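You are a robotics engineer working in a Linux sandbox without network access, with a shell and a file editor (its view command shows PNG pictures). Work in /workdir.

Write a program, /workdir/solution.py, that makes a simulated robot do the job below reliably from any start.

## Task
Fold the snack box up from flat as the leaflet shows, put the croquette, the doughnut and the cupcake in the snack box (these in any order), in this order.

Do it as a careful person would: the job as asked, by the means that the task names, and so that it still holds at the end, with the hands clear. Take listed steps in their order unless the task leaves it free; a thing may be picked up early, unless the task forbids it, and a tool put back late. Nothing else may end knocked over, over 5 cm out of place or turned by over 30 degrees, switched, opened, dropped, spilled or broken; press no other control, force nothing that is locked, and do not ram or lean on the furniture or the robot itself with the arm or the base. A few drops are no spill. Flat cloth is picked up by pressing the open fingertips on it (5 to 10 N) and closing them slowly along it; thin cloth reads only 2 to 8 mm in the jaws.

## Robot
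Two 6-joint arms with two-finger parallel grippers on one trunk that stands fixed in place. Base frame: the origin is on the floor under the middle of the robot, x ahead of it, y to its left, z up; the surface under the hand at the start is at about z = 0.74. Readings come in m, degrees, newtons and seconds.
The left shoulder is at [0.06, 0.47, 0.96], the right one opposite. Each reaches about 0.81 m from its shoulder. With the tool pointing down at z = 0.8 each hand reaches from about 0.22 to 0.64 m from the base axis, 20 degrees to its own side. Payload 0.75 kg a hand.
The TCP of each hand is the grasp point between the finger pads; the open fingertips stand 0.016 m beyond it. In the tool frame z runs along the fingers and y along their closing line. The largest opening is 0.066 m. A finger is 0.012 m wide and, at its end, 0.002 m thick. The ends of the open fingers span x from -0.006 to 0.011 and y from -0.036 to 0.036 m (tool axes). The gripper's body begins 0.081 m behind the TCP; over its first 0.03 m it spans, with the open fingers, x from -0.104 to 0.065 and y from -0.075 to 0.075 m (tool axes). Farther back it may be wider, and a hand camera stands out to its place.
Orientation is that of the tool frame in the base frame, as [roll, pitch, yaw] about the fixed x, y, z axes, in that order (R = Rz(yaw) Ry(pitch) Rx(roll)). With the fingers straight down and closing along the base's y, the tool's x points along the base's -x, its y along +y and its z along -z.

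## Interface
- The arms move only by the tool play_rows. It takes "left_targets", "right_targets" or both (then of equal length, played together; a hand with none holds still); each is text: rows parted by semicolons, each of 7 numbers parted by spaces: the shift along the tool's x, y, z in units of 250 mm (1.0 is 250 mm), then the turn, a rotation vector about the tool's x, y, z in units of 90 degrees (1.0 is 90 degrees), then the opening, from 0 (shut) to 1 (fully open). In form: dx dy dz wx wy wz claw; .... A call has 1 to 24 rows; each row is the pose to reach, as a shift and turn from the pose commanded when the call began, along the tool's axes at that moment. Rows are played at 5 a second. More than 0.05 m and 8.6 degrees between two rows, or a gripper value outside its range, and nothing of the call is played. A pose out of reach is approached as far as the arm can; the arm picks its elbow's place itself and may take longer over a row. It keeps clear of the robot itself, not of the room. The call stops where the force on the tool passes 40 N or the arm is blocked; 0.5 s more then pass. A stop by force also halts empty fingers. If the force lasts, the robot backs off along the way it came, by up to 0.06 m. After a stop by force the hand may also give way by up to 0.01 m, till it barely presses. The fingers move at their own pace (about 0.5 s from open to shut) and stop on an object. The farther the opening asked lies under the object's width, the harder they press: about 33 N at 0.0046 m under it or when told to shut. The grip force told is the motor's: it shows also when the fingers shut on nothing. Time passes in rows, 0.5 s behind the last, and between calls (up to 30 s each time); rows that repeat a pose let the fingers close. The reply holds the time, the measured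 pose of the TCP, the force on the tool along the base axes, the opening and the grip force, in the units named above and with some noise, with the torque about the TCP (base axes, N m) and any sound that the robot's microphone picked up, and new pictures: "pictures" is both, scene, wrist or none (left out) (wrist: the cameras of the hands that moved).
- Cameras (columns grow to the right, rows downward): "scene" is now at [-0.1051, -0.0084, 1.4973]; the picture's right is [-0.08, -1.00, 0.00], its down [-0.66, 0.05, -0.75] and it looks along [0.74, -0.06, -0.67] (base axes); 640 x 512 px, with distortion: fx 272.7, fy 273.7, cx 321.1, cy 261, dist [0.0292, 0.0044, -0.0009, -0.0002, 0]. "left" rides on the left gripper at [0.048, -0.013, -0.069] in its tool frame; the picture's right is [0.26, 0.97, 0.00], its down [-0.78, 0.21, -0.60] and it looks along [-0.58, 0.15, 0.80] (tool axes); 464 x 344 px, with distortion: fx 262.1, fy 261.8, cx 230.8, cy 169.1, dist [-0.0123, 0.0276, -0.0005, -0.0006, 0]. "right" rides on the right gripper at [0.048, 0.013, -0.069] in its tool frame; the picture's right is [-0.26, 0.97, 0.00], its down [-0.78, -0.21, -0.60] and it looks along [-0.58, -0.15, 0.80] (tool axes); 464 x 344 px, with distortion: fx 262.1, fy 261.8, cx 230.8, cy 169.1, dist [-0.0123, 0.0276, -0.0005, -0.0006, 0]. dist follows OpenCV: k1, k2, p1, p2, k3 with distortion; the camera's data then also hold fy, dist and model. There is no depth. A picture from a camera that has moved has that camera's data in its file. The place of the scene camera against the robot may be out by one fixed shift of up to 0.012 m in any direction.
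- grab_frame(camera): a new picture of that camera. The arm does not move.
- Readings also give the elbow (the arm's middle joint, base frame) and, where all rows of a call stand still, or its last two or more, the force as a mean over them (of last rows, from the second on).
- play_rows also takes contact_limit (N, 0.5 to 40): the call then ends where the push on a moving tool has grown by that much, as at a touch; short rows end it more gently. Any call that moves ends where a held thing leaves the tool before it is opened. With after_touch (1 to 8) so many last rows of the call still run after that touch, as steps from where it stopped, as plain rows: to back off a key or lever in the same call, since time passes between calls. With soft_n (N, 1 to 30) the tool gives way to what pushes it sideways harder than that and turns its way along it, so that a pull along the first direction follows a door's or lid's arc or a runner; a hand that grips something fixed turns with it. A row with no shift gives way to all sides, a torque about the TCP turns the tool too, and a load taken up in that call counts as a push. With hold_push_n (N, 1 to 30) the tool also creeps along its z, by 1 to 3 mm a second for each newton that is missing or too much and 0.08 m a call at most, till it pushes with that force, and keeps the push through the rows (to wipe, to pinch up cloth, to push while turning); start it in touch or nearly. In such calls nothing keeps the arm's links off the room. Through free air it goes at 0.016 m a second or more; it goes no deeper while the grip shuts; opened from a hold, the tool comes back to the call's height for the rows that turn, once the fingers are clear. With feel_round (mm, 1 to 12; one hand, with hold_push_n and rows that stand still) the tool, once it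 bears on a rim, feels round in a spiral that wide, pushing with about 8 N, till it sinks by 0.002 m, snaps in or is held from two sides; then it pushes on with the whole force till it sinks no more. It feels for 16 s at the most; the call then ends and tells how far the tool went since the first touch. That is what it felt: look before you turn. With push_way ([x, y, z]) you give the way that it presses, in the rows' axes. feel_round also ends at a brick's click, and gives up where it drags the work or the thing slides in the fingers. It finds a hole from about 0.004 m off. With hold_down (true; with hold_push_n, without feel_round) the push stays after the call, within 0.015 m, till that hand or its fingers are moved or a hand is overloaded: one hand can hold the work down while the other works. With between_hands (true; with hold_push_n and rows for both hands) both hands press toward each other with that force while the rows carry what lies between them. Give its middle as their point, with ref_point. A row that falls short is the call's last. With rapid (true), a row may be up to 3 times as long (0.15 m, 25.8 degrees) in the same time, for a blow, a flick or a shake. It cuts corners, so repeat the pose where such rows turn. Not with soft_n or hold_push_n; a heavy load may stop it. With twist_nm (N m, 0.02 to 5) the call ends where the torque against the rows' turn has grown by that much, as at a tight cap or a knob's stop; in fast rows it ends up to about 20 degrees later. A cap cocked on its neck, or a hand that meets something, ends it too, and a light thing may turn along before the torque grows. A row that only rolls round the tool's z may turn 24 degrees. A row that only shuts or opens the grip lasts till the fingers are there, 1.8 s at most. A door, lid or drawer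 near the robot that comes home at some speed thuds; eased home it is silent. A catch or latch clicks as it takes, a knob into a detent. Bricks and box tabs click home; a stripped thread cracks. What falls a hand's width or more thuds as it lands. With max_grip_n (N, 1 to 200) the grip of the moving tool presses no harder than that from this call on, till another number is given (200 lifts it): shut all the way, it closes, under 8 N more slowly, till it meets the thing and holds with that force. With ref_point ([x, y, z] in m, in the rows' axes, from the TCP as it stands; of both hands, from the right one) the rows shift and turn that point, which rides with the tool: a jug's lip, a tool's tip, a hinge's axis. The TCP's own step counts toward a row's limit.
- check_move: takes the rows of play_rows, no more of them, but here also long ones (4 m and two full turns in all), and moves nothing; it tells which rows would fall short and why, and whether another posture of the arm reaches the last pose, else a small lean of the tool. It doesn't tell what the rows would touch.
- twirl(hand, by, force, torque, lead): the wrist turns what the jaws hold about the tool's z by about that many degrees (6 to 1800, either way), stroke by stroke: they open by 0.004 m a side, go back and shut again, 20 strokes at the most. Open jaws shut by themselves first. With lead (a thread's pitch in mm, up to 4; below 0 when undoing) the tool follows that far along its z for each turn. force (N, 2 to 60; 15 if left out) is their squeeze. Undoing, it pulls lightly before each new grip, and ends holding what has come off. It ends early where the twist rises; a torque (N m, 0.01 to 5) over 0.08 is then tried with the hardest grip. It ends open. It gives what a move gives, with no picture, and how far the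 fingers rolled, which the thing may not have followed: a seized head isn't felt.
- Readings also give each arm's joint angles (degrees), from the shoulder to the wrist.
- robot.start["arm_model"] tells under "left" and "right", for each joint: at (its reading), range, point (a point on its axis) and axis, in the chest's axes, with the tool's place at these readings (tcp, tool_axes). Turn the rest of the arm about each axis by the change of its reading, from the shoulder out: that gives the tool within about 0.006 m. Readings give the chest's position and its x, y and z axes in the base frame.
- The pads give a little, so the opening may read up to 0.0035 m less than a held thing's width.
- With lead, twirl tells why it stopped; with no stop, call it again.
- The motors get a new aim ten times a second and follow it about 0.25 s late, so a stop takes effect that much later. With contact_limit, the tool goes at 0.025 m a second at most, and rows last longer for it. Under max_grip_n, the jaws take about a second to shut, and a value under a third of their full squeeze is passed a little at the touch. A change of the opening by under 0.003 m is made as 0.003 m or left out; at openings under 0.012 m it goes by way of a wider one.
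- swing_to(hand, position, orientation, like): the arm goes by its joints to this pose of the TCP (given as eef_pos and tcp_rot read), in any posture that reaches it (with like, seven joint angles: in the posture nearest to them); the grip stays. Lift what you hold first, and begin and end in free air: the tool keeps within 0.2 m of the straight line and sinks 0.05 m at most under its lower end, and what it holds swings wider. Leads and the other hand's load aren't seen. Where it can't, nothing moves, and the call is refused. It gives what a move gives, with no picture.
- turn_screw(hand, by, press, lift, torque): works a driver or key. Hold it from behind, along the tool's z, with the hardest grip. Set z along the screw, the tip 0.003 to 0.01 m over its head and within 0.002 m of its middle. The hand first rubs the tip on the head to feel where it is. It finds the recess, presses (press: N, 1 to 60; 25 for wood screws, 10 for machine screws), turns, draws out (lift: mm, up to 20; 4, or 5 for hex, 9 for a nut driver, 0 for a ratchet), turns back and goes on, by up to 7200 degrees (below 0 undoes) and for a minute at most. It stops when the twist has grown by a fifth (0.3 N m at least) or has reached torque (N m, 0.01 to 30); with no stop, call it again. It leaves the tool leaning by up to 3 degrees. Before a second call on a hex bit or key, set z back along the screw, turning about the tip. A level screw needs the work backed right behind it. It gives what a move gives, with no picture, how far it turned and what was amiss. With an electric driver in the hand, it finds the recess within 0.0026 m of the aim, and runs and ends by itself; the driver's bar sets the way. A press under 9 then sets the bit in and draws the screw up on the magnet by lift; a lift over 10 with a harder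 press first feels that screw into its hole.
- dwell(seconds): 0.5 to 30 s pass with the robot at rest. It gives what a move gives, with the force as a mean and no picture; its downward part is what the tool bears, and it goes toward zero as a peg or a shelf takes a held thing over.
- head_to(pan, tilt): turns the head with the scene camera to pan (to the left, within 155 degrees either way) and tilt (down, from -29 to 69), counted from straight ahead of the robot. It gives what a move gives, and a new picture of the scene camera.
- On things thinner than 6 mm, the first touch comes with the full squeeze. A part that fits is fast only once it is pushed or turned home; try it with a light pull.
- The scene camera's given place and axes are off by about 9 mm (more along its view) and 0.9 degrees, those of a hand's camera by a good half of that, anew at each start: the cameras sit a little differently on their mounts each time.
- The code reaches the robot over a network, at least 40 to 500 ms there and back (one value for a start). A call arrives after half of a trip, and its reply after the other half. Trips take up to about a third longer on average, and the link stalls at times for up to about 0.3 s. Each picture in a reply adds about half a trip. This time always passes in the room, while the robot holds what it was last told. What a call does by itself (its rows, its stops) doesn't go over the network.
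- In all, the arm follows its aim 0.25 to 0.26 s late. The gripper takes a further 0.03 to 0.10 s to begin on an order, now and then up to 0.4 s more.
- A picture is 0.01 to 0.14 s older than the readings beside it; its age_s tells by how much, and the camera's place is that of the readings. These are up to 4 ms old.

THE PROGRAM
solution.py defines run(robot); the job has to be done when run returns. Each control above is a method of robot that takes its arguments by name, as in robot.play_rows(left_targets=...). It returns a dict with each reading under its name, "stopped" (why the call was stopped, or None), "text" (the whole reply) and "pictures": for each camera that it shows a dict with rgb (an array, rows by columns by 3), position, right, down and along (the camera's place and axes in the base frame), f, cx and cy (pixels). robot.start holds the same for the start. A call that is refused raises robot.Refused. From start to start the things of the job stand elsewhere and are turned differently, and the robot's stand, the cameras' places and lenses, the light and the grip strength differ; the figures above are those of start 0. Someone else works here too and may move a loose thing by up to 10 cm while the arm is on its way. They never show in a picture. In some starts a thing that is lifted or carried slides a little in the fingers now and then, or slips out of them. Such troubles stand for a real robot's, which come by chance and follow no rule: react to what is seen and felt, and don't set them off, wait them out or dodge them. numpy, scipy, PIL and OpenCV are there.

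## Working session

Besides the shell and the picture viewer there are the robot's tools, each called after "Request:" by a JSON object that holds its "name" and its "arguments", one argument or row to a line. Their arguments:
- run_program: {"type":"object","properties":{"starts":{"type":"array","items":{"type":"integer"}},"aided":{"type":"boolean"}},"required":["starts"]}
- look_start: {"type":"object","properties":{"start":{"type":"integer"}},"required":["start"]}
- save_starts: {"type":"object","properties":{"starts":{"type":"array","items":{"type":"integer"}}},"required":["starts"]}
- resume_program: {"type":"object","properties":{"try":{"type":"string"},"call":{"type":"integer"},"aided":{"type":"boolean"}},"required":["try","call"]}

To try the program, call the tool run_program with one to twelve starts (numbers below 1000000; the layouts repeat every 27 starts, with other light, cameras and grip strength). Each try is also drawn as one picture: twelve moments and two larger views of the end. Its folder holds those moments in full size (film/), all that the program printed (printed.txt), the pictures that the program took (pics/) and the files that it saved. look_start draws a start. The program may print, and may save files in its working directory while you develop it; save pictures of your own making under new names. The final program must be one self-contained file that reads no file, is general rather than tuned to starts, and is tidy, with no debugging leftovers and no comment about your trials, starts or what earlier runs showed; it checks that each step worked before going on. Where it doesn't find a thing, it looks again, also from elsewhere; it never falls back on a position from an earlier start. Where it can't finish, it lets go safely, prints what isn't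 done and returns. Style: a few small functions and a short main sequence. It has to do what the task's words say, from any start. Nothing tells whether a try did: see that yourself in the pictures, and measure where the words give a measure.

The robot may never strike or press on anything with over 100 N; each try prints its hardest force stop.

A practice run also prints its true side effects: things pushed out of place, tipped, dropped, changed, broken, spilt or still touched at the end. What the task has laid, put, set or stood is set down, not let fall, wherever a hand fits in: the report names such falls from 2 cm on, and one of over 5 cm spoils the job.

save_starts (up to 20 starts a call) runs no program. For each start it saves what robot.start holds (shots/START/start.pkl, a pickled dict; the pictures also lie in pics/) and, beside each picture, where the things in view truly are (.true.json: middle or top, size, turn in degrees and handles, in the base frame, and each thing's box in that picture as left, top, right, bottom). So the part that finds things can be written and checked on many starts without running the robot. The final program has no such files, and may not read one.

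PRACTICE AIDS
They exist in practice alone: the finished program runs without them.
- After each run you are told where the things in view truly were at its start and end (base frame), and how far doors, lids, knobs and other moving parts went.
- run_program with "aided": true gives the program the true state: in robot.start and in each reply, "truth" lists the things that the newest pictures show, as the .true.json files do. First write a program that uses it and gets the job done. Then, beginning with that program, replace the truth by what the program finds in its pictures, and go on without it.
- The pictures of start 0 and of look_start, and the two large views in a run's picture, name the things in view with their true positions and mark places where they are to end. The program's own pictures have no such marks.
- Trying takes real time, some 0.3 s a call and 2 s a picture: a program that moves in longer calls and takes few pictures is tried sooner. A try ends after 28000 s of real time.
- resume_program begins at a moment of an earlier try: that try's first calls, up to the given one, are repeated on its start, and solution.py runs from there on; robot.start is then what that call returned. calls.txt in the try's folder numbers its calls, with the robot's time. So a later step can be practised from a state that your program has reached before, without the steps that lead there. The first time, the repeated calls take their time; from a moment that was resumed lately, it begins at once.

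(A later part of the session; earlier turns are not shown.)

```bash
cd /workdir && cat src/e_ends.py
```

```text
# ---------------------------------------------------------------- the ends

# The inner fingertip's way over an end: millimetres out from the outer wall's crease and up, lean, opening in mm.
# A flap that has sprung back is creased already, and the outer finger has to stand it up first.
ROLL_STRAIGHT = [(78, 53, 35, 0), (45, 54, 35, 0), (23, 66, 35, 25), (4, 72, 35, 50), (-11, 73, 35, 50),
                 (-22, 68, 33, 50), (-31, 59, 28, 52), (-35, 47, 20, 54), (-34, 34, 10, 52), (-29, 20, 3, 48),
                 (-26, 6, 0, 44)]
ROLL_CREASED = [(25, 59, 33, 50), (-5, 58, 33, 50), (-25, 61, 33, 50), (-40, 64, 33, 50), (-46, 64, 33, 50),
                (-43, 50, 18, 40), (-40, 36, 5, 35), (-38, 22, 0, 33), (-34, 8, 0, 30)]


def slanted(hand, box, lean=33):
    return down(box.far, (-hand.side * box.left, lean))


def look_at_end(hand, box, holder, free=(), guesses=()):
    free = [*free] if box.rigid else [('wall', 1), *free]
    return look(hand, box, slanted(hand, box), hand.side * box.left * 0.09, free, guesses, holder)


def sweep_ear(hand, box, side, first, radius):
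    """A fingertip sweeps the ear round, from the angle first to well past its place."""
    def at(deg):
        return tip_at(arc(crease, end, -out, deg, np.interp(deg, (10, 70), (radius, 0.047))), R)

    out, end, R = side * box.far, hand.side * box.left, slanted(hand, box, 38 if side > 0 else 33)
    crease = arc(box.centre + end * EAR_CREASE + out * HALF_WIDTH, out, UP, box.creases['wall', side], 0.012)
    p = at(first)[0] + out * (0.047 - radius) / 2
    hand.move((p + UP * 0.07, R, 0))
    hand.settle(p + UP * 0.05, R, 0)
    hand.settle(p, R, 0, step=0.015)
    if hand.follow(map(at, np.linspace(first, 132, 14)[1:]), most=0.016, lag=0.032):
        hand.wait(5)
        hand.move(*map(at, np.linspace(132, 60, 7)), (at(60)[0] + UP * 0.06 + end * 0.03, R, 0), step=0.012)
        box.creases['ear', side, hand.side] = 80
    else:
        p = hand.pose[0]
        hand.move((p + end * 0.02, R, 0), (p + end * 0.03 + UP * 0.07, R, 0), step=0.012)


def fold_ear(hand, box, holder, side):
    ear = 'ear', side, hand.side
    for first, shorter in (-48, 0), (-70, 0.006), (-70, 0), (-70, 0.01):
        sweep_ear(hand, box, side, first, (0.045 if side < 0 else 0.037) - shorter)
        view, x = look_at_end(hand, box, holder, guesses=[{ear: 0}, {ear: 80}])
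        box.creases[ear] = 83 if view.shows_folded(x, box.creases, ear) else 0
        if box.creases[ear]:
            return
    raise Failed('an ear does not stay folded in')


def lift_flap(hand, box, holder):
    """The holder tips the box up; a finger goes under the end's flap and lifts it."""
    def at(out, up, lean=48):
        return tip_at(box.centre + end * (HALF_LENGTH + out) + UP * up, slanted(hand, box, lean), 1, end)

    end, (p, R) = hand.side * box.left, holder.pose
    pivot, Q = box.centre - end * 0.2, turn(np.cross(end, UP), 9.7)
    holder.sync()
    holder.ease()
    holder.settle(p + UP * 0.006, R, 0, tolerance=0.003)
    hand.move(at(0.135, 0.1))
    holder.settle(pivot + Q @ (p - pivot), Q @ R, 0, swing=4)
    hand.settle(*at(0.125, 0.06), step=0.015)
    hand.settle(*at(0.076, 0.025), step=0.01)
    holder.move((p, R, 0), step=0.005, swing=2)
    holder.press(10, 8, hold_down=True)
    hand.follow([at(radius * cos(deg), radius * sin(deg), 55 - deg / 5)
                 for radius, deg in ((0.074, 32), (0.068, 45), (0.062, 60), (0.06, 75), (0.06, 88), (0.06, 98))])
    hand.wait(2)
    hand.move(at(0.016, 0.058, 37), at(0.042, 0.042, 37), at(0.125, 0.09, 37), step=0.012)
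    hand.sync()


def raise_flap(hand, box, holder):
    outer = 'outer', hand.side
    for _ in range(4):
        steady(holder, box)
        lift_flap(hand, box, holder)
        box.creases[outer] = 49
        look_at_end(hand, box, holder, [outer], [{outer: 0}, {outer: 25}])
        if box.creases[outer] > 35:
            return
    raise Failed('an end wall does not come up')


def nudge_near_wall(hand, box):
    """Sets the free long wall upright, else its ear stands too high for the flap to roll over it."""
    def at(out, up):
        point = box.centre + hand.side * box.left * 0.06 - box.far * (HALF_WIDTH + out) + UP * up
        return tip_at(point, slanted(hand, box))

    hand.move(at(0.04, 0.11))
    hand.settle(*at(0.04, 0.034), step=0.015, tolerance=0.003)
    hand.follow([at(out, 0.034) for out in (0.02, 0.01, 0.005)], most=0.008)
    hand.move(at(0.035, 0.04), at(0.04, 0.11), step=0.015)
    box.creases['wall', -1] = max(box.creases['wall', -1], 84)


def roll_flap(hand, box):
    """The inner finger rolls the flap over the ears and down; tells whether it got there."""
    end = hand.side * box.left
    way = ROLL_CREASED if box.creases['inner', hand.side] > 30 else ROLL_STRAIGHT
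    (p, R, claw), *path = [tip_at(box.centre + end * HALF_LENGTH + (end * out + UP * up) / 1000,
                                  slanted(hand, box, lean), gap / 1000 / JAWS, -end) for out, up, lean, gap in way]
    hand.move((p + end * 0.015 + UP * 0.05, R, claw), (p + end * 0.015 + UP * 0.022, R, claw))
    hand.settle(p, R, claw)
    return hand.follow(path, relief=end * 0.004 + UP * 0.003)


def squeeze_flap(hand, box):
    """The jaws squeeze the rolled flap flat, rocking to ease its tabs over the floor; tells whether it is."""
    end = hand.side * box.left
    for claw in (0.5, 0.35, 0.25, 0.15, 0, 0):
        hand.move((hand.aim[0] + 0.5 * hand.give(hand.read('force') * LEVEL), None, claw), STAY, STAY, max_grip_n=200)
    for lean in (8, 11, 14, 14):
        if hand.gap < 0.0115:
            break
        (p, R, _), Q = hand.aim, turn(np.cross(UP, end), lean)
        pivot = p + tip(R, hand.gap / JAWS, end)
        hand.move((pivot + Q @ (p - pivot), Q @ R, 0), STAY, STAY, (p, R, 0), STAY, STAY, swing=3)
    return 0.004 < hand.gap < 0.0115


def stroke_flap(hand, box, clicks):
    """The jaws take the squeezed flap higher up and draw its inner wall down, until so many clicks are heard.

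    A light stroke mostly does; else a hard pinch near the top tilts inward, which lowers the inner finger.
    """
    def leaning(deg, claw):
        return tip_at(hand.aim[0] + tip(hand.aim[1]), slanted(hand, box, deg), claw)

    spot = (hand.pose[0] + tip(hand.pose[1])) * LEVEL + UP * TABLE
    for up, squeeze, lean in (0.017, 7, 0), (0.038, 200, 10), (0.041, 200, 10):
        if hand.clicks >= clicks:
            break
        hand.grip(0.19, 2)
        hand.sync()
        hand.settle(*tip_at(spot + UP * up, slanted(hand, box, 0), 0.19), tolerance=0.003)
        hand.move(leaning(lean, 0.19), swing=4)
        hand.grip(0, 6, max_grip_n=squeeze)
        hand.press(17, 7)
        if lean:
            hand.move(*(leaning(deg, 0) for deg in (-lean, -lean, -lean, 0)), swing=2, **hand.pressing(15))
        hand.ease()


def press_flap(hand, box, p, R, clicks):
    """Presses the tabs fully home from above p; tries again where the fingertips slide off the narrow top."""
    for out in (0.001, 0.005, -0.003):
        top = p * LEVEL + UP * (TABLE + 0.076) + hand.side * box.left * out
        hand.settle(top + UP * 0.012, R, 0.05, tolerance=0.003)
        hand.settle(top, R, 0.05)
        hand.press(17, 8)
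        lowest = hand.pose[0]
        hand.ease()
        hand.move((lowest * LEVEL + UP * (TABLE + 0.11), R, None), step=0.015)
        if lowest[2] > TABLE + 0.059 and hand.clicks >= clicks:
            break


def lock_flap(hand, box, holder):
    """Rolls the flap in until it stays there by its tabs; it only passes a held wall that is truly upright."""
    locked, *sprung = (flap_state(hand.side, *angles) for angles in ((90, 82, 99), (52, 55, 60), (51, 33, 70), (50,)))
    for aside in (0, 2, -2, 0):
        steady(holder, box, UPRIGHT + aside)
        look_at_end(hand, box, holder, [('outer', hand.side)])
        if not box.rigid:
            nudge_near_wall(hand, box)
        clicks = hand.clicks + 2
        squeezed = roll_flap(hand, box) and squeeze_flap(hand, box)
        if squeezed:
            stroke_flap(hand, box, clicks)
        pinch = hand.pose
        hand.let_go(1)
        box.creases.update(locked if squeezed else sprung[0])
        look_at_end(hand, box, holder, guesses=[locked, *sprung, flap_state(hand.side, 35, 55)])
        if box.creases['inner', hand.side] > 90:
            box.creases.update({('wall', 1): 90, ('wall', -1): 88, **{('ear', s, hand.side): 90 for s in SIDES}})
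            return press_flap(hand, box, *pinch, clicks)
    raise Failed('an end wall does not lock')


def fold_end(hand, box, holder, folding_spot, rolling_spot):
    """Ears in, outer wall up and inner wall rolled in, while the other hand holds the box."""
    hold(holder, box)
    slide(holder, box, folding_spot)
    steady(holder, box)
    look_at_end(hand, box, holder)
    for side in (-1, 1):
        fold_ear(hand, box, holder, side)
    raise_flap(hand, box, holder)
    slide(holder, box, rolling_spot)
    lock_flap(hand, box, holder)
```

```bash
cd /workdir && cat src/f_food.py
```

```text
# ---------------------------------------------------------------- the food

TRAY, LIFT = TABLE + 0.004, 0.064
CARD_TINT = np.array([-0.12, 0.57, 4.15])


class Food:
    """Half its length and width, the height of its coloured part, its tint and how much that varies."""

    def __init__(self, name, half, height, tint, spread):
        self.name, self.half, self.height, self.tint, self.spread = name, np.array(half), height, tint, spread
        self.oblong, self.claw = half[0] > half[1], min(1, (2 * half[1] + 0.016) / JAWS)


CROQUETTE = Food('croquette', (0.038, 0.018), 0.015, (-0.29, 0.98, 4.65), (0.16, 0.27, 0.5))
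CUPCAKE = Food('cupcake', (0.0225, 0.0225), 0.029, (0.38, 0.26, 5.1), (0.19, 0.27, 0.5))
DOUGHNUT = Food('doughnut', (0.027, 0.027), 0.014, (0.08, 0.38, 4.15), (0.1, 0.27, 0.55))
FOODS = CROQUETTE, CUPCAKE, DOUGHNUT


def match_food(view, food, around, reach, allowed=lambda places: True):
    """The best match among the allowed places around a point: its score, its middle and the way it lies."""
    def plane(half):
        return grid(np.arange(-int(half / cell), int(half / cell) + 1) * cell, 2)[:, :, 0]

    def mean_likeness(mask, least_seen):
        like, share = (cv2.filter2D(image, -1, mask / mask.sum(), borderType=0) for image in (likeness, seen))
        return like / np.maximum(share, least_seen)

    cell = max(0.001, reach / 100)
    places = plane(reach + 0.05) + [*around[:2], TRAY + food.height]
    uv = view.project(np.zeros(7), places - UP * TABLE)
    seen = 1 - sample(view.fingers, uv, 1)
    likeness = np.exp(-0.5 * length((view.tints - food.tint) / food.spread) ** 2)
    likeness = sample(likeness.astype('f4'), uv) * seen
    possible = (np.abs(places - around)[..., :2].max(2) < reach + 0.01) & allowed(places)
    matches = []
    for yaw in range(0, 180 if food.oblong else 1, 4):
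        patch = (plane(0.05) @ turn(UP, yaw))[..., :2]
        body, wider = (((patch / (food.half + more)) ** (4 if food.oblong else 2)).sum(2) < 1 for more in (0, 0.01))
        score = np.where(possible, mean_likeness(body, 0.7) - mean_likeness(wider & ~body, 0.5), -1)
        matches.append((score.max(), places.reshape(-1, 3)[score.argmax()], turn(UP, yaw) @ X))
    return max(matches, key=lambda match: match[0])


def outward(hand, point):
    return unit((point - hand.shoulder) * LEVEL)


def reaching(hand, point, R):
    """Leans the tool outward as far as the arm's reach asks for."""
    for _ in range(35):
        if length((point - R[:, 2] * 0.2 - hand.shoulder) * LEVEL) > 0.578:
            R = turn(np.cross(-UP, outward(hand, point)), 1) @ R
    return R


def survey(hand, box, food):
    """Looks over the table from one place after another; returns the food's middle and lie, or None."""
    for x, y in (0.47, -0.27), (0.4, -0.4), (0.58, -0.24), (0.42, -0.14), (0.52, -0.42), (0.38, -0.26), (0.5, -0.03):
        spot = np.array([x, y, TRAY])
        for view in hand.view(spot, down(outward(hand, spot)), 0.33), head_view(hand.reply):
            score, at, lie = match_food(view, food, spot, 0.18, lambda places: ~box.covers(places, 0.02))
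            if score > 0.3:
                return at, lie
    return None


def hover(hand, at, bulge, height):
    """A picture from this high over a place."""
    R = reaching(hand, at, down(bulge))
    p = at - R[:, 2] * height + R[:, 0] * (0.004 + 0.4 * (height - 0.042))
    p[0] = max(p[0], min(at[0], 0.29))
    hand.settle(p, R, 1, tolerance=height / 15)
    return hand.snap()


def home_in(hand, box, food, at, bulge):
    """Comes down over the food, looking from ever closer; returns its middle and the way for the gripper's back,
    which keeps the fingers clear of other food, or None if it is gone."""
    others = [other for other in FOODS if other is not food and other not in box.inside]
    for height, reach in (0.16, 0.1), (0.085, 0.07), (0.042, 0.03):
        bulge = bulge * np.copysign(1, bulge @ outward(hand, at))
        view = hover(hand, at, bulge, height)
        score, seen, lie = match_food(view, food, at, reach)
        if score < 0.22 or length((seen - at) * LEVEL) > height * 0.45:
            return None
        at = seen
        if food.oblong:
            bulge = lie * np.copysign(1, lie @ bulge)
        elif height > 0.05:
            for score, beside, _ in (match_food(view, other, at, 0.075) for other in others):
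                if score > 0.3 and 0.02 < length((beside - at) * LEVEL) < 0.075:
                    bulge = unit((beside - at) * LEVEL)
    return at, bulge


def holds_food(hand):
    return hand.aim[2] == 0 and hand.gap > 0.02


def pick(hand, food, at, R):
    """Straddles the food, feels for the tray and grips lightly; tells whether it holds the food."""
    def tips_up(height):
        return at - R[:, 0] * 0.004 + R[:, 2] * (TRAY + height - at[2] - tip(R)[2]) / R[2, 2], R, food.claw

    hand.settle(*tips_up(food.height + 0.022))
    hand.follow(map(tips_up, np.linspace(food.height + 0.015, 0.012, 4)), most=0.01, gain=0.8)
    hand.shift(R[:, 2] * 0.03, step=0.0025, contact_limit=3)
    hand.ease()
    if hand.pose[0][2] > tips_up(0.008)[0][2]:
        return False
    hand.shift(UP * food.height / 3)
    hand.grip(0, 8, max_grip_n=4)
    return holds_food(hand)


def set_down(hand, food, p, R):
    """Lowers the food until it touches, then lets go."""
    hand.follow([(p + UP * up, R, 0) for up in (0.05, 0.038, 0.026, 0.014)], most=0.01, gain=0.8)
    hand.shift(-UP * 0.025, step=0.0025, contact_limit=3)
    hand.grip(food.claw, 3)
    hand.ease()
    hand.shift(-R[:, 2] * 0.075, step=0.012)
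    hand.sync()


def free_place(hand, box, food):
    """Where the food's middle is to go, and the way for the gripper's back there.

    The croquette lies across the middle. The others go beside it, and from close by it shows the hand's error.
    """
    centre = box.centre + UP * (2 * HALF_CARD + food.height)
    if food.oblong:
        return centre, -box.far
    middle = box.inside[CROQUETTE][1] if CROQUETTE in box.inside else 0
    narrow = np.copysign(1, box.inside[CUPCAKE][1] - middle if CUPCAKE in box.inside else middle)
    if CROQUETTE in box.inside:
        expected = box.centre + turn(UP, box.place[2]) @ box.inside[CROQUETTE]
        score, at, _ = match_food(hover(hand, expected, box.left, 0.085), CROQUETTE, expected, 0.03)
        hand.shift(UP * 0.04)
        centre = centre + (at - expected) * LEVEL * (score > 0.2)
    return centre + box.left * (middle + (narrow if food is CUPCAKE else -narrow) * 0.1055) / 2, box.left


def deliver(hand, box, food, p, R, box_seen):
    """Carries the lifted food to this pose in the box; tells whether it is held there and the box hasn't moved."""
    if holds_food(hand):
        hand.settle(p + UP * LIFT, R, 0, step=0.02, swing=6, tolerance=0.003)
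    now = None if box_seen is None else seen_by_head(hand, box, box_seen)
    if now is not None and length((now - box_seen)[:2]) > 0.015:
        box.place += now - box_seen
        return False
    if holds_food(hand):
        set_down(hand, food, p, R)
        return True
    return False


def fetch(hand, box, food, deg):
    """One go at moving the food into the box, with the jaws turned by deg; tells whether it was set down there."""
    corrections, box_seen = (hand.rise, hand.twist), seen_by_head(hand, box, box.place)
    place, place_bulge = free_place(hand, box, food)
    found = survey(hand, box, food)
    if found:
        hand.correct(0, hand.usual_twist)
        found = home_in(hand, box, food, found[0], found[1] if food.oblong else turn(UP, deg) @ outward(hand, found[0]))
    if not found:
        return False
    at, bulge = found
    R = reaching(hand, at, down(bulge))
    if not pick(hand, food, at, R):
        return False
    start = hand.pose[0]
    hand.settle(start + UP * LIFT, R, 0, step=0.015, tolerance=0.004)
    hand.correct(*corrections)
    S = reaching(hand, place, down(place_bulge) @ down(bulge).T @ R)
    placed = deliver(hand, box, food, place - S @ ((at - start) @ R * [1, 0, 1]), S, box_seen)
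    if holds_food(hand):
        hand.settle(start + UP * LIFT, R, 0, step=0.02, swing=6, tolerance=0.003)
        set_down(hand, food, start, R)
    return placed


def look_into(hand, box):
    look(hand, box, reaching(hand, box.centre, down(box.left)), box.left * 0.015, distance=0.29)


def match_inside(view, box, food):
    """The best match on the box's floor, with the picture's colour cast taken out by the card's own colour."""
    floor = grid(np.linspace(-0.09, 0.09, 37), 2).reshape(-1, 3) + box.centre
    uv = view.project(np.zeros(7), floor[box.covers(floor, -0.012)] - UP * TABLE)
    view.tints += CARD_TINT - [np.median(sample(part, uv)) for part in cv2.split(view.tints)]
    return match_food(view, food, box.centre, 0.08, lambda places: box.covers(places, -0.024))


def pack(hand, box, food):
    """Fetches the food until it is seen in the box; tells whether it is."""
    for deg in (0, 0, 50, -50, 0, 50):
        placed = fetch(hand, box, food, deg)
        p = hand.pose[0]
        hand.move((None, None, food.claw), (np.r_[p[:2], max(p[2], TABLE + 0.14)], None, None), step=0.015)
        look_into(hand, box)
        score, at, _ = match_inside(hand.snap(), box, food)
        if score > (0.15 if placed else 0.25):
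            box.inside[food] = turn(UP, -box.place[2]) @ (at - box.centre)
            return True
    return False


# ---------------------------------------------------------------- the job

# Places for the box at which both arms reach the end that is being folded.
RIGHT_END_FOLDING, RIGHT_END_ROLLING, LEFT_END_FOLDING = (0.39, 0.165), (0.385, 0.09), (0.39, 0.075)


def fold_box(left, right, box):
    fold_long_walls(left, box)
    fold_end(right, box, left, RIGHT_END_FOLDING, RIGHT_END_ROLLING)
    right.park()
    slide(left, box, LEFT_END_FOLDING)
    left.let_go()
    left.park()
    fold_end(left, box, right, LEFT_END_FOLDING, LEFT_END_FOLDING)
    left.park()


def turn_box(hand, box, x):
    """Turns the held box so that the arm reaches all of its floor, and leaves it about x ahead."""
    slide(hand, box, (0.39, 0.09), -90)
    slide(hand, box, (x, 0.04), -90)
    hand.let_go()
    look_into(hand, box)


def withdraw(*hands):
    """Sets down what the hands still hold, lets go and parks them."""
    for hand in hands:
        hand.sync()
        if holds_food(hand):
            hand.shift(-UP * 0.1, step=0.005, contact_limit=3)
        if hand.pose[0][2] < TABLE + 0.1:
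            hand.let_go(min(1, max(0.4, hand.gap / JAWS + 0.2)))
    for hand in hands:
        hand.park()


def run(robot):
    reply = dict(robot.start)
    left, right = Hand(robot, 'left', reply), Hand(robot, 'right', reply)
    undone = {'box': 'the box is not folded', **{food: f'the {food.name} is not in the box' for food in FOODS}}
    try:
        withdraw(right, left)
        box = find_blank(robot)
        packing_x = max(0.38, box.place[0] - 0.09)
        fold_box(left, right, box)
        del undone['box']
        turn_box(right, box, packing_x)
        for food in FOODS:
            if pack(right, box, food):
                del undone[food]
    except (Failed, robot.Refused) as reason:
        print('Stopped:', reason)
    with contextlib.suppress(robot.Refused):
        withdraw(right, left)
    print('Not done: ' + '; '.join(undone.values()) if undone else 'The box is folded and the food is in it.')
```

```bash
cd /workdir && sed -i 's/if score > (0.15 if placed else 0.25):/if score > (0.17 if placed else 0.23):/' src/f_food.py && python3 build.py && cat dev_solution.py && cat harness.py && cat s.sh && cat v/seat.py
```

```text
import sys; sys.path.insert(0,'/workdir')
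import harness as H, final as S, numpy as np
from final import *
def init(W):
    r=W['robot']; reply=dict(r.start); W['L'],W['R']=Hand(r,'left',reply),Hand(r,'right',reply); withdraw(W['R'],W['L'])
    W['box']=box=find_blank(r); r.box=box; W['x']=max(box.place[0]-.04,.40)
def walls(W): fold_long_walls(W['L'],W['box'])
def hold1(W): hold(W['L'],W['box']); slide(W['L'],W['box'],[.39,.165]); S.steady(W['L'],W['box'])
def fold_ears(h,box,o): look_at_end(h,box,o); S.fold_ear(h,box,o,-1); S.fold_ear(h,box,o,1)
def ears1(W): fold_ears(W['R'],W['box'],W['L'])
def raise1(W): raise_flap(W['R'],W['box'],W['L'])
def slide1(W): slide(W['L'],W['box'],[.385,.09])
def roll1(W): lock_flap(W['R'],W['box'],W['L'])
def hold2(W):
    L,R,box=W['L'],W['R'],W['box']; R.park(); slide(L,box,[.39,.075]); L.let_go(); L.park(); hold(R,box); slide(R,box,[.39,.075]); S.steady(R,box)
def ears2(W): fold_ears(W['L'],W['box'],W['R'])
def raise2(W): raise_flap(W['L'],W['box'],W['R'])
def slide2(W): slide(W['R'],W['box'],[.39,.075])
def roll2(W): lock_flap(W['L'],W['box'],W['R'])
def bring(W): W['L'].park(); turn_box(W['R'],W['box'],max(.38,W['x']-.05))
def food0(W): pack(W['R'],W['box'],FOODS[0])
def food1(W): pack(W['R'],W['box'],FOODS[1])
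def food2(W): pack(W['R'],W['box'],FOODS[2])
def end(W): withdraw(W['R'],W['L']); W['robot'].p('inside',[f.name for f in W['box'].inside])
STEPS=[(f.__name__,f) for f in (init,walls,hold1,ears1,raise1,slide1,roll1,hold2,ears2,raise2,slide2,roll2,bring,food0,food1,food2,end)]
def run(robot): H.start(robot,STEPS,watched=('pinch_wall','roll_flap','squeeze_flap','sweep_ear','steady'))
import sys,os,glob,pickle,inspect,re,time,traceback
sys.path.insert(0,'/workdir')
import numpy as np, final as S
np.set_printoptions(precision=1,suppress=True,linewidth=200)
def truth_creases(truth,far):
    T={t['name']:t for t in truth}; b=T.get('snack box')
    if not b: return None,{}
    ax=S.turn(S.UP,b['yaw'])@S.Y; g=1 if ax@far>0 else -1; a={}; b=dict(b)
    for n,t in T.items():
        if 'now' not in t: continue
        w=n.split()[2:]; s=g if 'back' in w else -g; k=g if 'left' in w else -g
        a[('ear',s,k) if 'ear' in w else ('outer',k) if 'outer' in w else ('inner',k) if 'inner' in w else ('strip',k) if 'top' in w else ('wall',s)]=t['now']
    return b,a
def short(key): return {'wall':'','ear':'e','outer':'o','strip':'s','inner':'i'}[key[0]]+(('F' if key[1]>0 else 'N') if key[0] in('wall','ear') else '')+('' if key[0]=='wall' else 'l' if key[-1]>0 else 'r')
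def cre(a,least=1.5): return ' '.join(f'{short(k)}{a[k]:.0f}' for k in S.FLAT if k in a and abs(a[k])>least)
def a_folded(box): return bool(box and box.creases['inner',1]>90)
class Proxy:
    def __init__(s,robot):
        s.r=robot; s.start=robot.start; s.Refused=robot.Refused; s.n=0; s.log=open('log.txt','w'); s.out=open('out.txt','w'); s.last=robot.start; s.truth=robot.start.get('truth',[]); s.box=None; s.fn=''; s.nl=0
    def p(s,*a): print(*a,file=s.out,flush=True); print('>>',*a,file=s.log,flush=True)
    def state(s):
        b,a=truth_creases(s.truth,s.box.far if s.box else S.X)
        return '' if not b else f"[{b['centre'][0]*1e3:.0f} {b['centre'][1]*1e3:.0f} y{b['yaw']%180-90:.0f}"+(f" t{b['tilt']}" if b['tilt'] else '')+f"] {cre(a)}"+s.foods(b)
    def foods(s,b):
        if a_folded(s.box) is False: return ''
        return ''.join(f" {t['name'][:3]}{((np.array(t['centre'])-b['centre'])*1e3).round().astype(int)}"+(f"t{t['tilt']}" if t['tilt'] else '') for t in s.truth if t['name'] in('croquette','cupcake','doughnut'))
    def __getattr__(s,name):
        def f(**k):
            r=getattr(s.r,name)(**k); s.n+=1; s.last={**s.last,**r}; s.truth=r.get('truth',s.truth)
            st=[f'{x.function}:{x.lineno}' if i==0 else x.function for i,x in enumerate(x for x in inspect.stack(0) if x.filename.endswith('final.py') and x.function not in('move','shift','wait','play','grip','press'))]
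            line=f"#{s.n} {s.last['time']:.0f}s {'<'.join(st[:2])}"
            for h in ('left','right'):
                if h+'_targets' in k or name=='dwell' or k.get('hand')==h:
                    p=np.array(r[h+'_eef_pos'])-[0,0,.74]; line+=f" {h[0]}{(p*1e3).round().astype(int)} F{np.array(r[h+'_force']).round().astype(int)} o{r[h+'_opening']*1e3:.0f} g{r[h+'_grip_force']:.0f}"
            why=r['stopped'] or ''; why='touch' if 'as much as was asked' in why else why[:70]
            extra=[l[:110] for l in r['text'].split('\n') if not l.startswith(('time','left_','right_','chest','head','left joints','right joints','stopped in','stops so far','truth')) and l.strip() and name=='play_rows']
            line=re.sub(' +',' ',f"{line} {s.state()} {why} {' '.join(extra)}")
            print(line,file=s.log,flush=True)
            if extra or (why and why!='touch'): print(' !',line,file=s.out,flush=True)
            return r
        return f
def start(robot,steps,use_truth=(),begin=None,until=None,watched=(),borrow=None):
    """steps: list of (name, function(W)); W is a dict of the program's state"""
    P=Proxy(robot); W={}; names=[n for n,_ in steps]; first=0
    if robot.start['time']>0:
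        for f in [borrow] if borrow else sorted(glob.glob('/workdir/runs/*/ck_*.pkl'))[::-1]:
            c=pickle.load(open(f,'rb'))
            if borrow or abs(c['time']-robot.start['time'])<.05 and np.allclose(c['pos'],robot.start['left_eef_pos'],atol=.002): break
        else: raise SystemExit('no checkpoint')
        W=c['W']; P.n=c['n']; first=names.index(begin) if begin else names.index(c['after'])+1; P.box=W.get('box')
        if P.box: P.box.inside={f:v for g,v in P.box.inside.items() for f in S.FOODS if f.name==g.name}
        shared=dict(robot.start)
        for v in W.values():
            if isinstance(v,S.Hand): v.robot=P; v.reply=shared; v.shoulder=np.array([.06,.47*v.side,.96]); borrow and setattr(v,'aim',(*v.pose,0 if v.gap<.012 else v.gap/S.JAWS))
    W['robot']=P; fit=S.fit_box; best=S.best_fit
    def spy(view,box,free,*a,**k):
        r=fit(view,box,free,*a,**k)
        if view.opening is None:
            b,true=truth_creases(P.truth,box.far); P.p(f"      scene y{r[0][2]-(b['yaw']%180-90) if b else 99:.1f} q{r[2]:.2f}") if r[2]<.45 or (b and abs(r[0][2]-(b['yaw']%180-90))>2) else 0
            pickle.dump(dict(pic=view.pic,p=view.p,R=view.R,mount=view.mount,opening=None,blobs=view.blobs,place=box.place.copy(),creases=dict(box.creases),free=free,true=true,b=b,args=(a,k)),open(f'scene{P.n:03d}.pkl','wb'))
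        return r
    def spy2(view,box,free,*a):
        b,true=truth_creases(P.truth,box.far)
        pickle.dump(dict(pic=view.pic,p=view.p,R=view.R,mount=view.mount,opening=view.opening,blobs=view.blobs,place=box.place.copy(),creases=dict(box.creases),free=free,true=true,b=b,unsure=a[0],args=(a[1:],{})),open(f'look{P.n:03d}.pkl','wb'))
        box.creases.update({k:v for k,v in true.items() if k[0] in use_truth})
        r=best(view,box,[f for f in free if f[0] not in use_truth],*a); x=r[0]
        d='' if not b else f"d{((x[:2]-b['centre'][:2])*1e3).round().astype(int)} y{x[2]-(b['yaw']%180-90):.0f}"
        (P.p if r[-1]<.8 or any(abs(r[1][f]-true.get(f,0))>8 for f in free) else lambda t: print('>>',t,file=P.log))(re.sub(' +',' ',f" look#{P.n} {d} dz{x[3]*1e3:.0f} w{x[4:6]} q{r[-1]:.2f} "+' '.join(f"{short(f)}{r[1][f]:.0f}/{true.get(f,np.nan):.0f}" for f in free if f[0] not in use_truth)))
        return r
    match=S.match_food
    def spy3(view,food,*a):
        t=[t for t in P.truth if t['name']==food.name]
        pickle.dump(dict(pic=view.pic,p=view.p,R=view.R,mount=view.mount,opening=view.opening,args=a[:2],name=food.name,true=t),open(f'food{P.n:03d}{food.name[:3]}.pkl','wb'))
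        return match(view,food,*a)
    S.match_food=spy3
    S.fit_box=spy; S.best_fit=spy2
    def watch(name):
        f=getattr(S,name)
        def g(*a,**k):
            r=f(*a,**k)
            if name=='steady' and not a[1].rigid: P.p(f"  held {S.held_angle(a[0],a[1]):.1f} true {truth_creases(P.truth,a[1].far)[1].get(('wall',1),np.nan):.1f}"); return r
            P.p(f"  {name} #{P.n} {'' if r is None else round(float(r),4)} o{a[0].gap*1e3:.0f} {P.state()}"); return r
        setattr(S,name,g)
    for n in watched: watch(n)
    for name,f in steps[first:]:
        try: f(W)
        except S.Failed as e: P.p('FAILED',name,e,P.state()); break
        except Exception: P.p('CRASH',name,traceback.format_exc()[-600:]); break
        P.box=W.get('box'); P.p(f"== {name} #{P.n} {P.last['time']:.0f}s {P.state()}")
        hands=[v for v in W.values() if isinstance(v,S.Hand)]; replies=[h.reply for h in hands]
        for h in hands: h.robot=None; h.reply={k:v for k,v in h.reply.items() if k!='pictures'}
        pickle.dump(dict(W={k:v for k,v in W.items() if k!='robot'},n=P.n,time=P.last['time'],pos=P.last['left_eef_pos'],after=name),open(f'ck_{P.n:03d}.pkl','wb'))
        for h,r in zip(hands,replies): h.robot=P; h.reply=r
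        if name==until: break
# s.sh RUN : one line per start: held/true wall angles, clicks, retries, stops
for r in runs/$1_start*; do echo -n "$(basename $r | sed s/_start/./): "; grep "held [0-9]" $r/out.txt | awk '{printf "%.0f/%.0f ",$2,$4}'; echo -n "clicks $(grep -o click $r/log.txt | wc -l) thud $(grep -o thud $r/log.txt | wc -l) ears $(grep -c sweep_ear\ # $r/out.txt) rolls $(grep -c roll_flap\ # $r/out.txt) reach $(grep -c 'out of reach' $r/log.txt) "; grep "force on\|pinch_wall.* 0.0\|roll_flap.* 0.0\|squeeze_flap.* 0.0\|FAILED\|CRASH" $r/out.txt | sed 's/ \[.*//; s/ [lr]\[.*//' | tr -s ' ' | tr '\n' ';'; grep -h "look#" $r/log.txt | sed 's/.*look#\([0-9]*\).* q\([0-9.]*\).*/\1 \2/' | awk '$2<0.73{printf " q%s:%s",$1,$2}'; echo; done
import re,sys,glob
for run in sys.argv[1:]:
  for d in sorted(glob.glob(f'/workdir/runs/{run}_start*')):
    out='';last=None
    for l in open(d+'/log.txt'):
        m=re.match(r'#(\d+) \d+s (\w+):\d+<?(\w*) ([lr])\[ *(-?\d+) +(-?\d+) +(-?\d+)\]',l)
        if not m: continue
        h=m[4]; a=lambda n:(re.search(rf' {n}(\d+)',l) or [0,'0'])[1]
        tag=m[2] if m[2] in('squeeze_flap','seat_tabs') else m[2] if m[3]=='seat_tabs' and m[2]=='let_go' else None
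        if not tag: continue
        if h!=last: out+=f"\n{d.split('/')[-1][1:].replace('_start','.')} {h}"; last=h; sq=''
        s=f"z{m[7]}s{a('s'+h)}"+('*' if 'click' in l else '')
        if tag=='squeeze_flap':
            if 'click' in l: out+=' SQ*'
            sq=f" [{s} g{a('g')}]"
        else: out+=sq+' '+('L' if tag=='let_go' else '')+s; sq=''
    print(out,end='')
```

```bash
cd /workdir && cat src/a_model.py src/b_pictures.py
```

```text
"""Folds the snack box up from its flat blank and packs the croquette, the cupcake and the doughnut into it.

The box is measured by fitting a model of its panels to the edges in the pictures, the food by its colour and
shape. Lengths are in metres and angles in degrees. The box's axes are 'far' (across it) and 'left' (along it);
a 'side' of 1 or -1 picks the far or near long wall, and each hand folds the end that lies on its own side.
"""
import contextlib
import re

import cv2
import numpy as np
from scipy.spatial.transform import Rotation

X, Y, UP = np.eye(3)
LEVEL = X + Y
SIDES = (1, -1)
TABLE = 0.74
JAWS = 0.066
STAY = (None, None, None)


class Failed(Exception):
    """A step that could not be done."""


# ---------------------------------------------------------------- geometry

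def length(v):
    return np.linalg.norm(v, axis=-1)


def unit(v):
    return np.asarray(v, float) / length(v)[..., None]


def cos(deg):
    return np.cos(np.radians(deg))


def sin(deg):
    return np.sin(np.radians(deg))


def rotation(vector):
    return Rotation.from_rotvec(np.radians(vector)).as_matrix()


def turn(axis, deg):
    return rotation(unit(axis) * deg)


def turn_between(A, B):
    return np.degrees(Rotation.from_matrix(A.T @ B).as_rotvec())


def arc(origin, first, second, deg, radius):
    return origin + (first * cos(deg) + second * sin(deg)) * radius


def down(bulge, *leans):
    """Tool axes with the fingers down and the gripper's back toward bulge; each (way, degrees) leans the tips."""
    R = np.column_stack([-bulge, np.cross(UP, bulge), -UP])
    for way, deg in leans:
        R = turn(np.cross(-UP, way), deg) @ R
    return R


def tip(R, claw=0, toward=None):
    """From the TCP to a fingertip: of open jaws, the one that lies toward the given way."""
    side = 0 if toward is None else np.sign(R[:, 1] @ toward)
    return R @ [0.004, side * claw * JAWS / 2, 0.016]


def tip_at(point, R, claw=0, toward=None):
    return point - tip(R, claw, toward), R, claw


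# ---------------------------------------------------------------- the box

def outline(*millimetres):
    """A panel's corners, away from its crease and along it, given those of one half."""
    return np.array([*millimetres, *[(r, -t) for r, t in millimetres[::-1]]]) / 1000


HALF_WIDTH, HALF_LENGTH, HALF_CARD, WALL_HEIGHT, EAR_CREASE = 0.0664, 0.0982, 0.0015, 0.0484, 0.095
BASE = outline((-98.2, 66.4), (98.2, 66.4))
WALL = outline((0, 94.5), (48, 94.5))
EAR = np.array([(3, 0), (3, 57.3), (5.8, 60.4), (30.2, 60.4), (43.8, 37.1), (46.8, 0)]) / 1000
FLAP = {'outer': outline((0, 68.3), (48, 68.3)), 'strip': outline((0, 65), (7, 65)),
        'inner': outline((0, 64.3), (45.7, 61.7))}
FLAT = {**{(name, s): 0.0 for name in ('wall', *FLAP) for s in SIDES},
        **{('ear', s, end): 0.0 for s in SIDES for end in SIDES}}
SLOT_RIM = ([(0.089 + 0.0022 * s, t, -s, 0) for s in SIDES for t in (0.027, 0.035, 0.043)]
            + [(0.089, 0.0348 + 0.0137 * s, 0, -s) for s in SIDES * 2])
SLOTS = np.vstack([np.multiply(SLOT_RIM, [end, s, end, s]) for end in SIDES for s in SIDES])


class Box:
    """What is known of the box: its x, y and yaw, the angles of its creases and where the food lies in it."""

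    def __init__(self, place, creases=FLAT):
        self.place, self.creases, self.inside = np.array(place, float), dict(creases), {}

    @property
    def centre(self):
        return np.r_[self.place[:2], TABLE]

    @property
    def far(self):
        return turn(UP, self.place[2]) @ X

    @property
    def left(self):
        return turn(UP, self.place[2]) @ Y

    @property
    def rigid(self):
        """Whether a locked end holds the long walls upright."""
        return any(self.creases['inner', end] > 90 for end in SIDES)

    def covers(self, points, margin):
        across, along = (np.abs((points - self.centre) @ axis) for axis in (self.far, self.left))
        return (across < HALF_WIDTH + margin) & (along < HALF_LENGTH + margin)


def flap_state(end, *angles):
    return {(name, end): deg for name, deg in zip(FLAP, (*angles, 0, 0))}


def panels(creases):
    """Each panel's origin, axis away from its crease, second axis and outline, in the box's frame."""
    found = {('base',): (UP * HALF_CARD, Y, X, BASE)}
    for s in SIDES:
        origin, deg = X * s * HALF_WIDTH + UP * HALF_CARD, creases['wall', s]
        rising, inward = arc(0, X * s, UP, deg, 1), arc(0, UP, -X * s, deg, 1)
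        found['wall', s] = origin, rising, Y, WALL
        for end in SIDES:
            along = arc(0, Y * end, inward, creases['ear', s, end], 1)
            found['ear', s, end] = origin + Y * end * EAR_CREASE, rising, along, EAR
        origin, deg = Y * s * HALF_LENGTH + UP * HALF_CARD, 0
        for name, shape in FLAP.items():
            deg += creases[name, s]
            found[name, s] = origin, arc(0, Y * s, UP, deg, 1), X, shape
            origin = arc(origin, Y * s, UP, deg, shape[1, 0])
    return found


def outline_points(name, shape):
    """Points round a panel, with their outward directions; the long creases, which hardly show, are left out."""
    rows = []
    for a, b in zip(shape, np.roll(shape, -1, 0)):
        count, outward = int(length(b - a) / 0.006), unit(b - a)[::-1] * [1, -1]
        outward *= np.sign(outward @ (a - shape.mean(0)))
        rows += [[*(a + (b - a) * (i + 0.5) / count), *outward] for i in range(count)]
    rows = np.array(rows)
    if name == 'base':
        return np.vstack([SLOTS, rows[(abs(rows[:, 3]) < 0.5) | (abs(rows[:, 0]) > 0.07)]])
    return rows[(rows[:, 2] > -0.5) | (abs(rows[:, 1]) > 0.07)] if name == 'wall' else rows


OUTLINES = {key: outline_points(key[0], panel[3]) for key, panel in panels(FLAT).items()}


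def edges(creases):
    """The outline points of all panels (the slots' first), their outward directions and their tangents."""
    parts = []
    for key, (origin, first, second, _) in panels(creases).items():
        rows = OUTLINES[key]
        parts.append([origin + rows[:, :2] @ [first, second], rows[:, 2:] @ [first, second],
                      rows[:, 2:] @ [-second, first]])
    parts[0][0][:len(SLOTS), 2] += HALF_CARD
    return np.concatenate(parts, axis=1)


def first_hit(creases, eye, points):
    """How far along each ray from the eye (1 at its point) the box is first met."""
    nearest, rays = np.full(len(points), np.inf), points - eye
    for origin, first, second, shape in panels(creases).values():
        normal, side = np.cross(first, second), np.roll(shape, -1, 0) - shape
        t = ((origin - eye) @ normal) / (rays @ normal + 1e-12)
        hit = (eye + rays * t[:, None] - origin) @ np.array([first, second]).T
        left = side[:, 0] * (hit[:, 1:] - shape[:, 1]) - side[:, 1] * (hit[:, :1] - shape[:, 0])
        nearest = np.where(((left > 0).all(1) | (left < 0).all(1)) & (t > 0), np.minimum(nearest, t), nearest)
    return nearest


# ---------------------------------------------------------------- pictures

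FINGER_EDGES = np.array([[(9.1, 33, 16), (-1.1, 33, 16)], [(9.1, 33.1, 16), (15.3, 47.4, -16)],
                         [(-1.1, 33, 16), (-17.9, 37.1, -34)]]) / 1000
FINGER_HULL = np.array([(x, y, z) for z, xs, thick in ((16, (-1, 9), 2), (-40, (-20, 21), 27), (-62, (-28, 24), 38))
                        for x in xs for y in (0, thick)]) / 1000


def camera(pic):
    axes = Rotation.from_matrix(np.column_stack([pic['right'], pic['down'], pic['along']])).as_matrix()
    return np.array(pic['position'], float), axes


def pixels(pic, points):
    """Where points given in the camera's frame show in its picture."""
    x, y = np.moveaxis(points[..., :2] / np.maximum(points[..., 2:], 1e-3), -1, 0)
    k1, k2, p1, p2, k3 = pic['dist']
    r = np.minimum(x * x + y * y, 3)
    gain = 1 + r * (k1 + r * (k2 + r * k3))
    return np.stack([pic['f'] * (x * gain + 2 * p1 * x * y + p2 * (r + 2 * x * x)) + pic['cx'],
                     pic['fy'] * (y * gain + p1 * (r + 2 * y * y) + 2 * p2 * x * y) + pic['cy']], -1)


def tints(pic):
    """How pink, how brown and how bright each pixel is, on log scales."""
    red, green, blue = cv2.split(np.log(cv2.GaussianBlur(pic['rgb'].astype('f4'), (0, 0), 0.8) + 10))
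    return cv2.merge([red - 2 * green + blue, red - blue, (red + green + blue) / 3])


def sample(image, uv, outside=0):
    places = np.clip(uv, -99, 9999).reshape(len(uv), -1, 2).astype('f4')
    return cv2.remap(image, places, None, cv2.INTER_LINEAR, borderValue=outside).reshape(uv.shape[:-1])


def grid(steps, dimensions):
    return np.stack(np.meshgrid(*[steps] * dimensions, *[[0.0]] * (3 - dimensions)), -1)


def edge_normals(project, points, tangents):
    uv = project(points)
    return uv, unit(project(points + tangents * 1e-4) - uv)[:, ::-1] * [1, -1]


def contrast(image, uv, normals, gap):
    return np.nan_to_num(sample(image, uv - normals * gap, np.nan) - sample(image, uv + normals * gap, np.nan))


def contrast_across(image, uv, normals, offsets, gap):
    return contrast(image, uv[:, None] + offsets[:, None] * normals[:, None], normals[:, None], gap)


def find_edges(image, uv, normals, reach, signed):
    """The strongest step in the image across each point: where it lies and how strong it is."""
    offsets = np.arange(-reach, reach + 1.0)
    steps = contrast_across(image, uv, normals, offsets, 1.5)
    steps = (steps if signed else np.abs(steps)) * (1 - 0.3 * (offsets / reach) ** 2)
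    best = np.clip(steps.argmax(1), 1, len(offsets) - 2)
    before, peak, after = (steps[np.arange(len(uv)), best + i] for i in (-1, 0, 1))
    shift = offsets[best] + np.clip((before - after) / (2 * np.minimum(before - 2 * peak + after, -1e-6)), -1, 1)
    return uv + shift[:, None] * normals, peak


def robust_fit(residual, x, mean, sigma, scale, rounds):
    """Gauss-Newton steps that discount outliers and keep x near a prior."""
    for _ in range(rounds):
        r = residual(x)
        J = np.array([(residual(x + step * 1e-3) - r) * 1e3 for step in np.diag(sigma)]).T
        weight = 1 / (1 + (r / scale) ** 2) / max(scale, 2) ** 2
        curvature = J.T @ (J * weight[:, None]) + np.eye(len(x))
        x = x - sigma * np.linalg.solve(curvature, J.T @ (weight * r) + (x - mean) / sigma)
    return x


def calibrate(pic, p, R):
    """A hand camera's true place and axes in the tool frame, from the edges of the open fingers."""
    eye, axes = camera(pic)
    eye, axes, grey = R.T @ (eye - p), R.T @ axes, tints(pic)[..., 2].copy()
    ends = np.vstack([FINGER_EDGES, FINGER_EDGES * [1, -1, 1]])
    points = np.vstack([ends[:, 0] * (1 - t) + ends[:, 1] * t for t in np.linspace(0.12, 0.88, 12)])
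    tangents = np.tile(ends[:, 1] - ends[:, 0], (12, 1)) * 30

    def project(x, points):
        return pixels(pic, (points - eye - x[:3]) @ axes @ rotation(x[3:]))

    normals = edge_normals(lambda q: project(np.zeros(6), q), points, tangents)[1]
    shifts = grid(np.linspace(-0.015, 0.015, 31), 3).reshape(-1, 3)
    steps = contrast(cv2.GaussianBlur(grey, (0, 0), 1.2), project(np.zeros(6), points - shifts[:, None]), normals, 1.5)
    x = np.r_[shifts[np.minimum(np.abs(steps), 0.15).sum(1).argmax()], 0, 0, 0]
    for reach in (6, 4, 3):
        uv, normals = edge_normals(lambda q: project(x, q), points, tangents)
        found, strength = find_edges(grey, uv, normals, reach, False)
        x = robust_fit(lambda y: ((project(y, points) - found) * normals).sum(1) * (strength > 0.06),
                       x, 0, np.repeat([0.005, 0.344], 3), reach / 4, 3)
    return eye + x[:3], axes @ rotation(x[3:])


class View:
    """A picture from a hand at (p, R), or from the head, which has no opening. Blobs are balls that hide things.

    A fit x holds the box's x, y and yaw, how much the camera is higher and turned than read, then crease angles.
    """

    def __init__(self, pic, p, R, mount, opening=None, blobs=()):
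        self.pic, self.p, self.R, self.mount, self.opening, self.blobs = pic, p, R, mount, opening, blobs
        self.tints = tints(pic)
        _, self.brown, self.grey = cv2.split(self.tints)
        fingers = np.zeros(self.grey.shape, 'u1')
        for side in () if opening is None else SIDES:
            corners = pixels(pic, ((FINGER_HULL + Y * opening / 2) * [1, side, 1] - mount[0]) @ mount[1])
            cv2.fillConvexPoly(fingers, cv2.convexHull(corners.astype('i4')), 1)
        self.fingers = cv2.dilate(fingers, np.ones((11, 11))).astype('f4')
        glare = (cv2.GaussianBlur(pic['rgb'][..., 0], (0, 0), 3) > 251) & (self.brown > 0.03)
        self.hidden = self.fingers + glare

    def eye(self, x):
        """The camera's place and axes in the box's frame."""
        back, R = turn(UP, -x[2]), rotation(x[4:7]) @ self.R
        return back @ (self.p + UP * x[3] + R @ self.mount[0] - [x[0], x[1], TABLE]), back @ R @ self.mount[1]

    def project(self, x, points):
        eye, axes = self.eye(x)
        return pixels(self.pic, (points - eye) @ axes)

    def clear(self, uv):
        return sample(self.hidden, uv, 1) == 0

    def rim(self, x, creases):
        """The outline points' pixels and outward normals, and which of them show against the table or a slot."""
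        (eye, axes), (points, outward, tangents) = self.eye(x), edges(creases)
        uv, normals = edge_normals(lambda q: self.project(x, q), points, tangents)
        normals *= np.sign((normals * (self.project(x, points + outward * 1e-4) - uv)).sum(1))[:, None]
        rays = points - eye
        seen = (rays @ axes[:, 2] > 0.04) & self.clear(uv - 4 * normals) & self.clear(uv)
        for centre, radius in self.blobs:
            centre = turn(UP, -x[2]) @ (centre - [x[0], x[1], TABLE]) - eye
            seen &= length(rays * np.clip(rays @ centre / length(rays) ** 2, 0, 1)[:, None] - centre) > radius
        silhouette = np.zeros(self.grey.shape, 'u1')
        for origin, first, second, shape in panels(creases).values():
            corners = self.project(x, origin + shape @ [first, second])
            cv2.fillConvexPoly(silhouette, (corners * 16).astype('i4'), 1, shift=4)
        rim = sample(silhouette.astype('f4'), uv + 1.8 * normals) < 0.5
        empty = [creases['inner', end] < 90 for end in np.sign(SLOTS[:, 0])]
        rim[:len(SLOTS)] = (first_hit(creases, eye, points[:len(SLOTS)]) > 0.99) & empty
        return uv, normals, seen & rim

    def search(self, x, creases, shift, yaw):
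        """The place within this shift and yaw where the box's rim best parts brown card from the table."""
        _, normals, rim = self.rim(x, creases)
        points, brown, best = edges(creases)[0][rim], cv2.GaussianBlur(self.brown, (0, 0), 3), (-1, x)
        count = 2 * int(shift / 0.016 / length(self.eye(x)[0])) + 1
        shifts = grid(np.linspace(-shift, shift, count), 2).reshape(-1, 3)
        for deg in np.linspace(-yaw, yaw, 2 * int(yaw / 2.5) + 1) if rim.any() else ():
            y = x + np.eye(len(x))[2] * deg
            uv = self.project(y, points + (shifts @ turn(UP, y[2]))[:, None])
            score = (np.clip(contrast(brown, uv, normals[rim], 7), 0, 0.5) * self.clear(uv)).sum(1)
            if score.max() > best[0]:
                y[:3] += shifts[score.argmax()]
                best = score.max(), y
        return best[1]

    def refine(self, x, creases, mean, sigma, reaches):
        """Pulls the rim onto the edges near it; returns the fit and the share of the rim that met one."""
        def residual(y):
            return ((self.project(y, edges(creases(y))[0][use]) - found[use]) * normals[use]).sum(1)

        slots = slice(len(SLOTS))
        for reach in reaches:
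            uv, normals, rim = self.rim(x, creases(x))
            if rim.sum() < 25:
                return x, 0
            found, strength = find_edges(self.brown, uv, normals, reach, True)
            found[slots], strength[slots] = find_edges(self.grey, uv[slots], normals[slots], reach, True)
            use = rim & (strength > max(0.06, 0.3 * np.percentile(strength[rim], 75))) & self.clear(found)
            x = robust_fit(residual, x, mean, sigma, reach / 3, 2)
        return x, (np.abs(residual(x)) < 1.8).sum() / rim.sum()

    def shows_folded(self, x, creases, ear):
        """Whether the ear's cut edge shows as a line across the box's end."""
        rows = OUTLINES[ear][(OUTLINES[ear][:, :2] > [0.02, 0.012]).all(1)]
        for deg in range(60, 121, 4):
            folded = {**creases, ear: deg}
            origin, first, second, _ = panels(folded)[ear]
            points = origin + rows[:, :2] @ [first, second]
            uv, normals = edge_normals(lambda q: self.project(x, q), points, rows[:, 2:] @ [second, -first])
            seen = (first_hit(folded, self.eye(x)[0], points) > 0.98) & self.clear(uv)
            steps = np.abs(contrast_across(self.grey, uv, normals, np.linspace(-3, 3, 13), 1)).max(1)
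            if np.minimum(steps[seen], 0.2).sum() > 0.125 * (seen.sum() + 2):
                return True
        return False


def head_view(reply, hands=()):
    pic = reply['pictures']['scene']
    eye, axes = camera(pic)
    return View(pic, eye, np.eye(3), (np.zeros(3), axes), blobs=[blob for hand in hands for blob in hand.blobs()])


def fit_box(view, box, free, shift, yaw):
    """Fits the box's place and its free creases to a view; returns the fit, all creases and the matched share.

    A fit can catch on wrong edges, so a poor one is begun anew with the camera tilted a little differently.
    """
    def creases(x):
        return {**box.creases, **dict(zip(free, x[7:]))}

    tilt, reaches = (0.4, (6, 4, 3, 2)) if view.opening is None else (2.5, (16, 10, 6, 4, 3))
    sigma = np.array([0.02, 0.02, 10, 0.006, tilt, tilt, 0.01] + [15] * len(free))
    scatter = np.array([0, 0, 3, 0.003, 0.8 * tilt, 0.8 * tilt, 0] + [4.5] * len(free))
    x = mean = np.r_[view.search(np.r_[box.place, 0, 0, 0, 0], box.creases, shift, yaw), [box.creases[f] for f in free]]
    best_merit, best, best_share, noise = -1, x, 0, np.random.default_rng(0)
    for attempt in range(16):
        x, share = view.refine(x, creases, mean, sigma, reaches)
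        merit = share - 0.005 * (((x - mean) / sigma)[3:] ** 2).sum()
        if merit > best_merit:
            best_merit, best, best_share = merit, x, share
        if best_share > 0.93 or attempt > 2 and best_share < 0.4:
            break
        x = (mean if attempt % 2 else best) + noise.normal(size=len(x)) * scatter * (attempt > 0)
        x = view.search(x, creases(x), 0.03, 5)
    return best, creases(best), best_share


def best_fit(view, box, free, guesses, shift, yaw):
    """Where the box doesn't look as expected, tries other guesses of its creases too."""
    fits = [fit_box(view, box, free, shift, yaw)]
    if fits[0][2] < 0.85:
        fits += [fit_box(view, Box(box.place, {**box.creases, **guess}), free, shift, yaw) for guess in guesses]
    return max(fits, key=lambda fit: fit[2])
```

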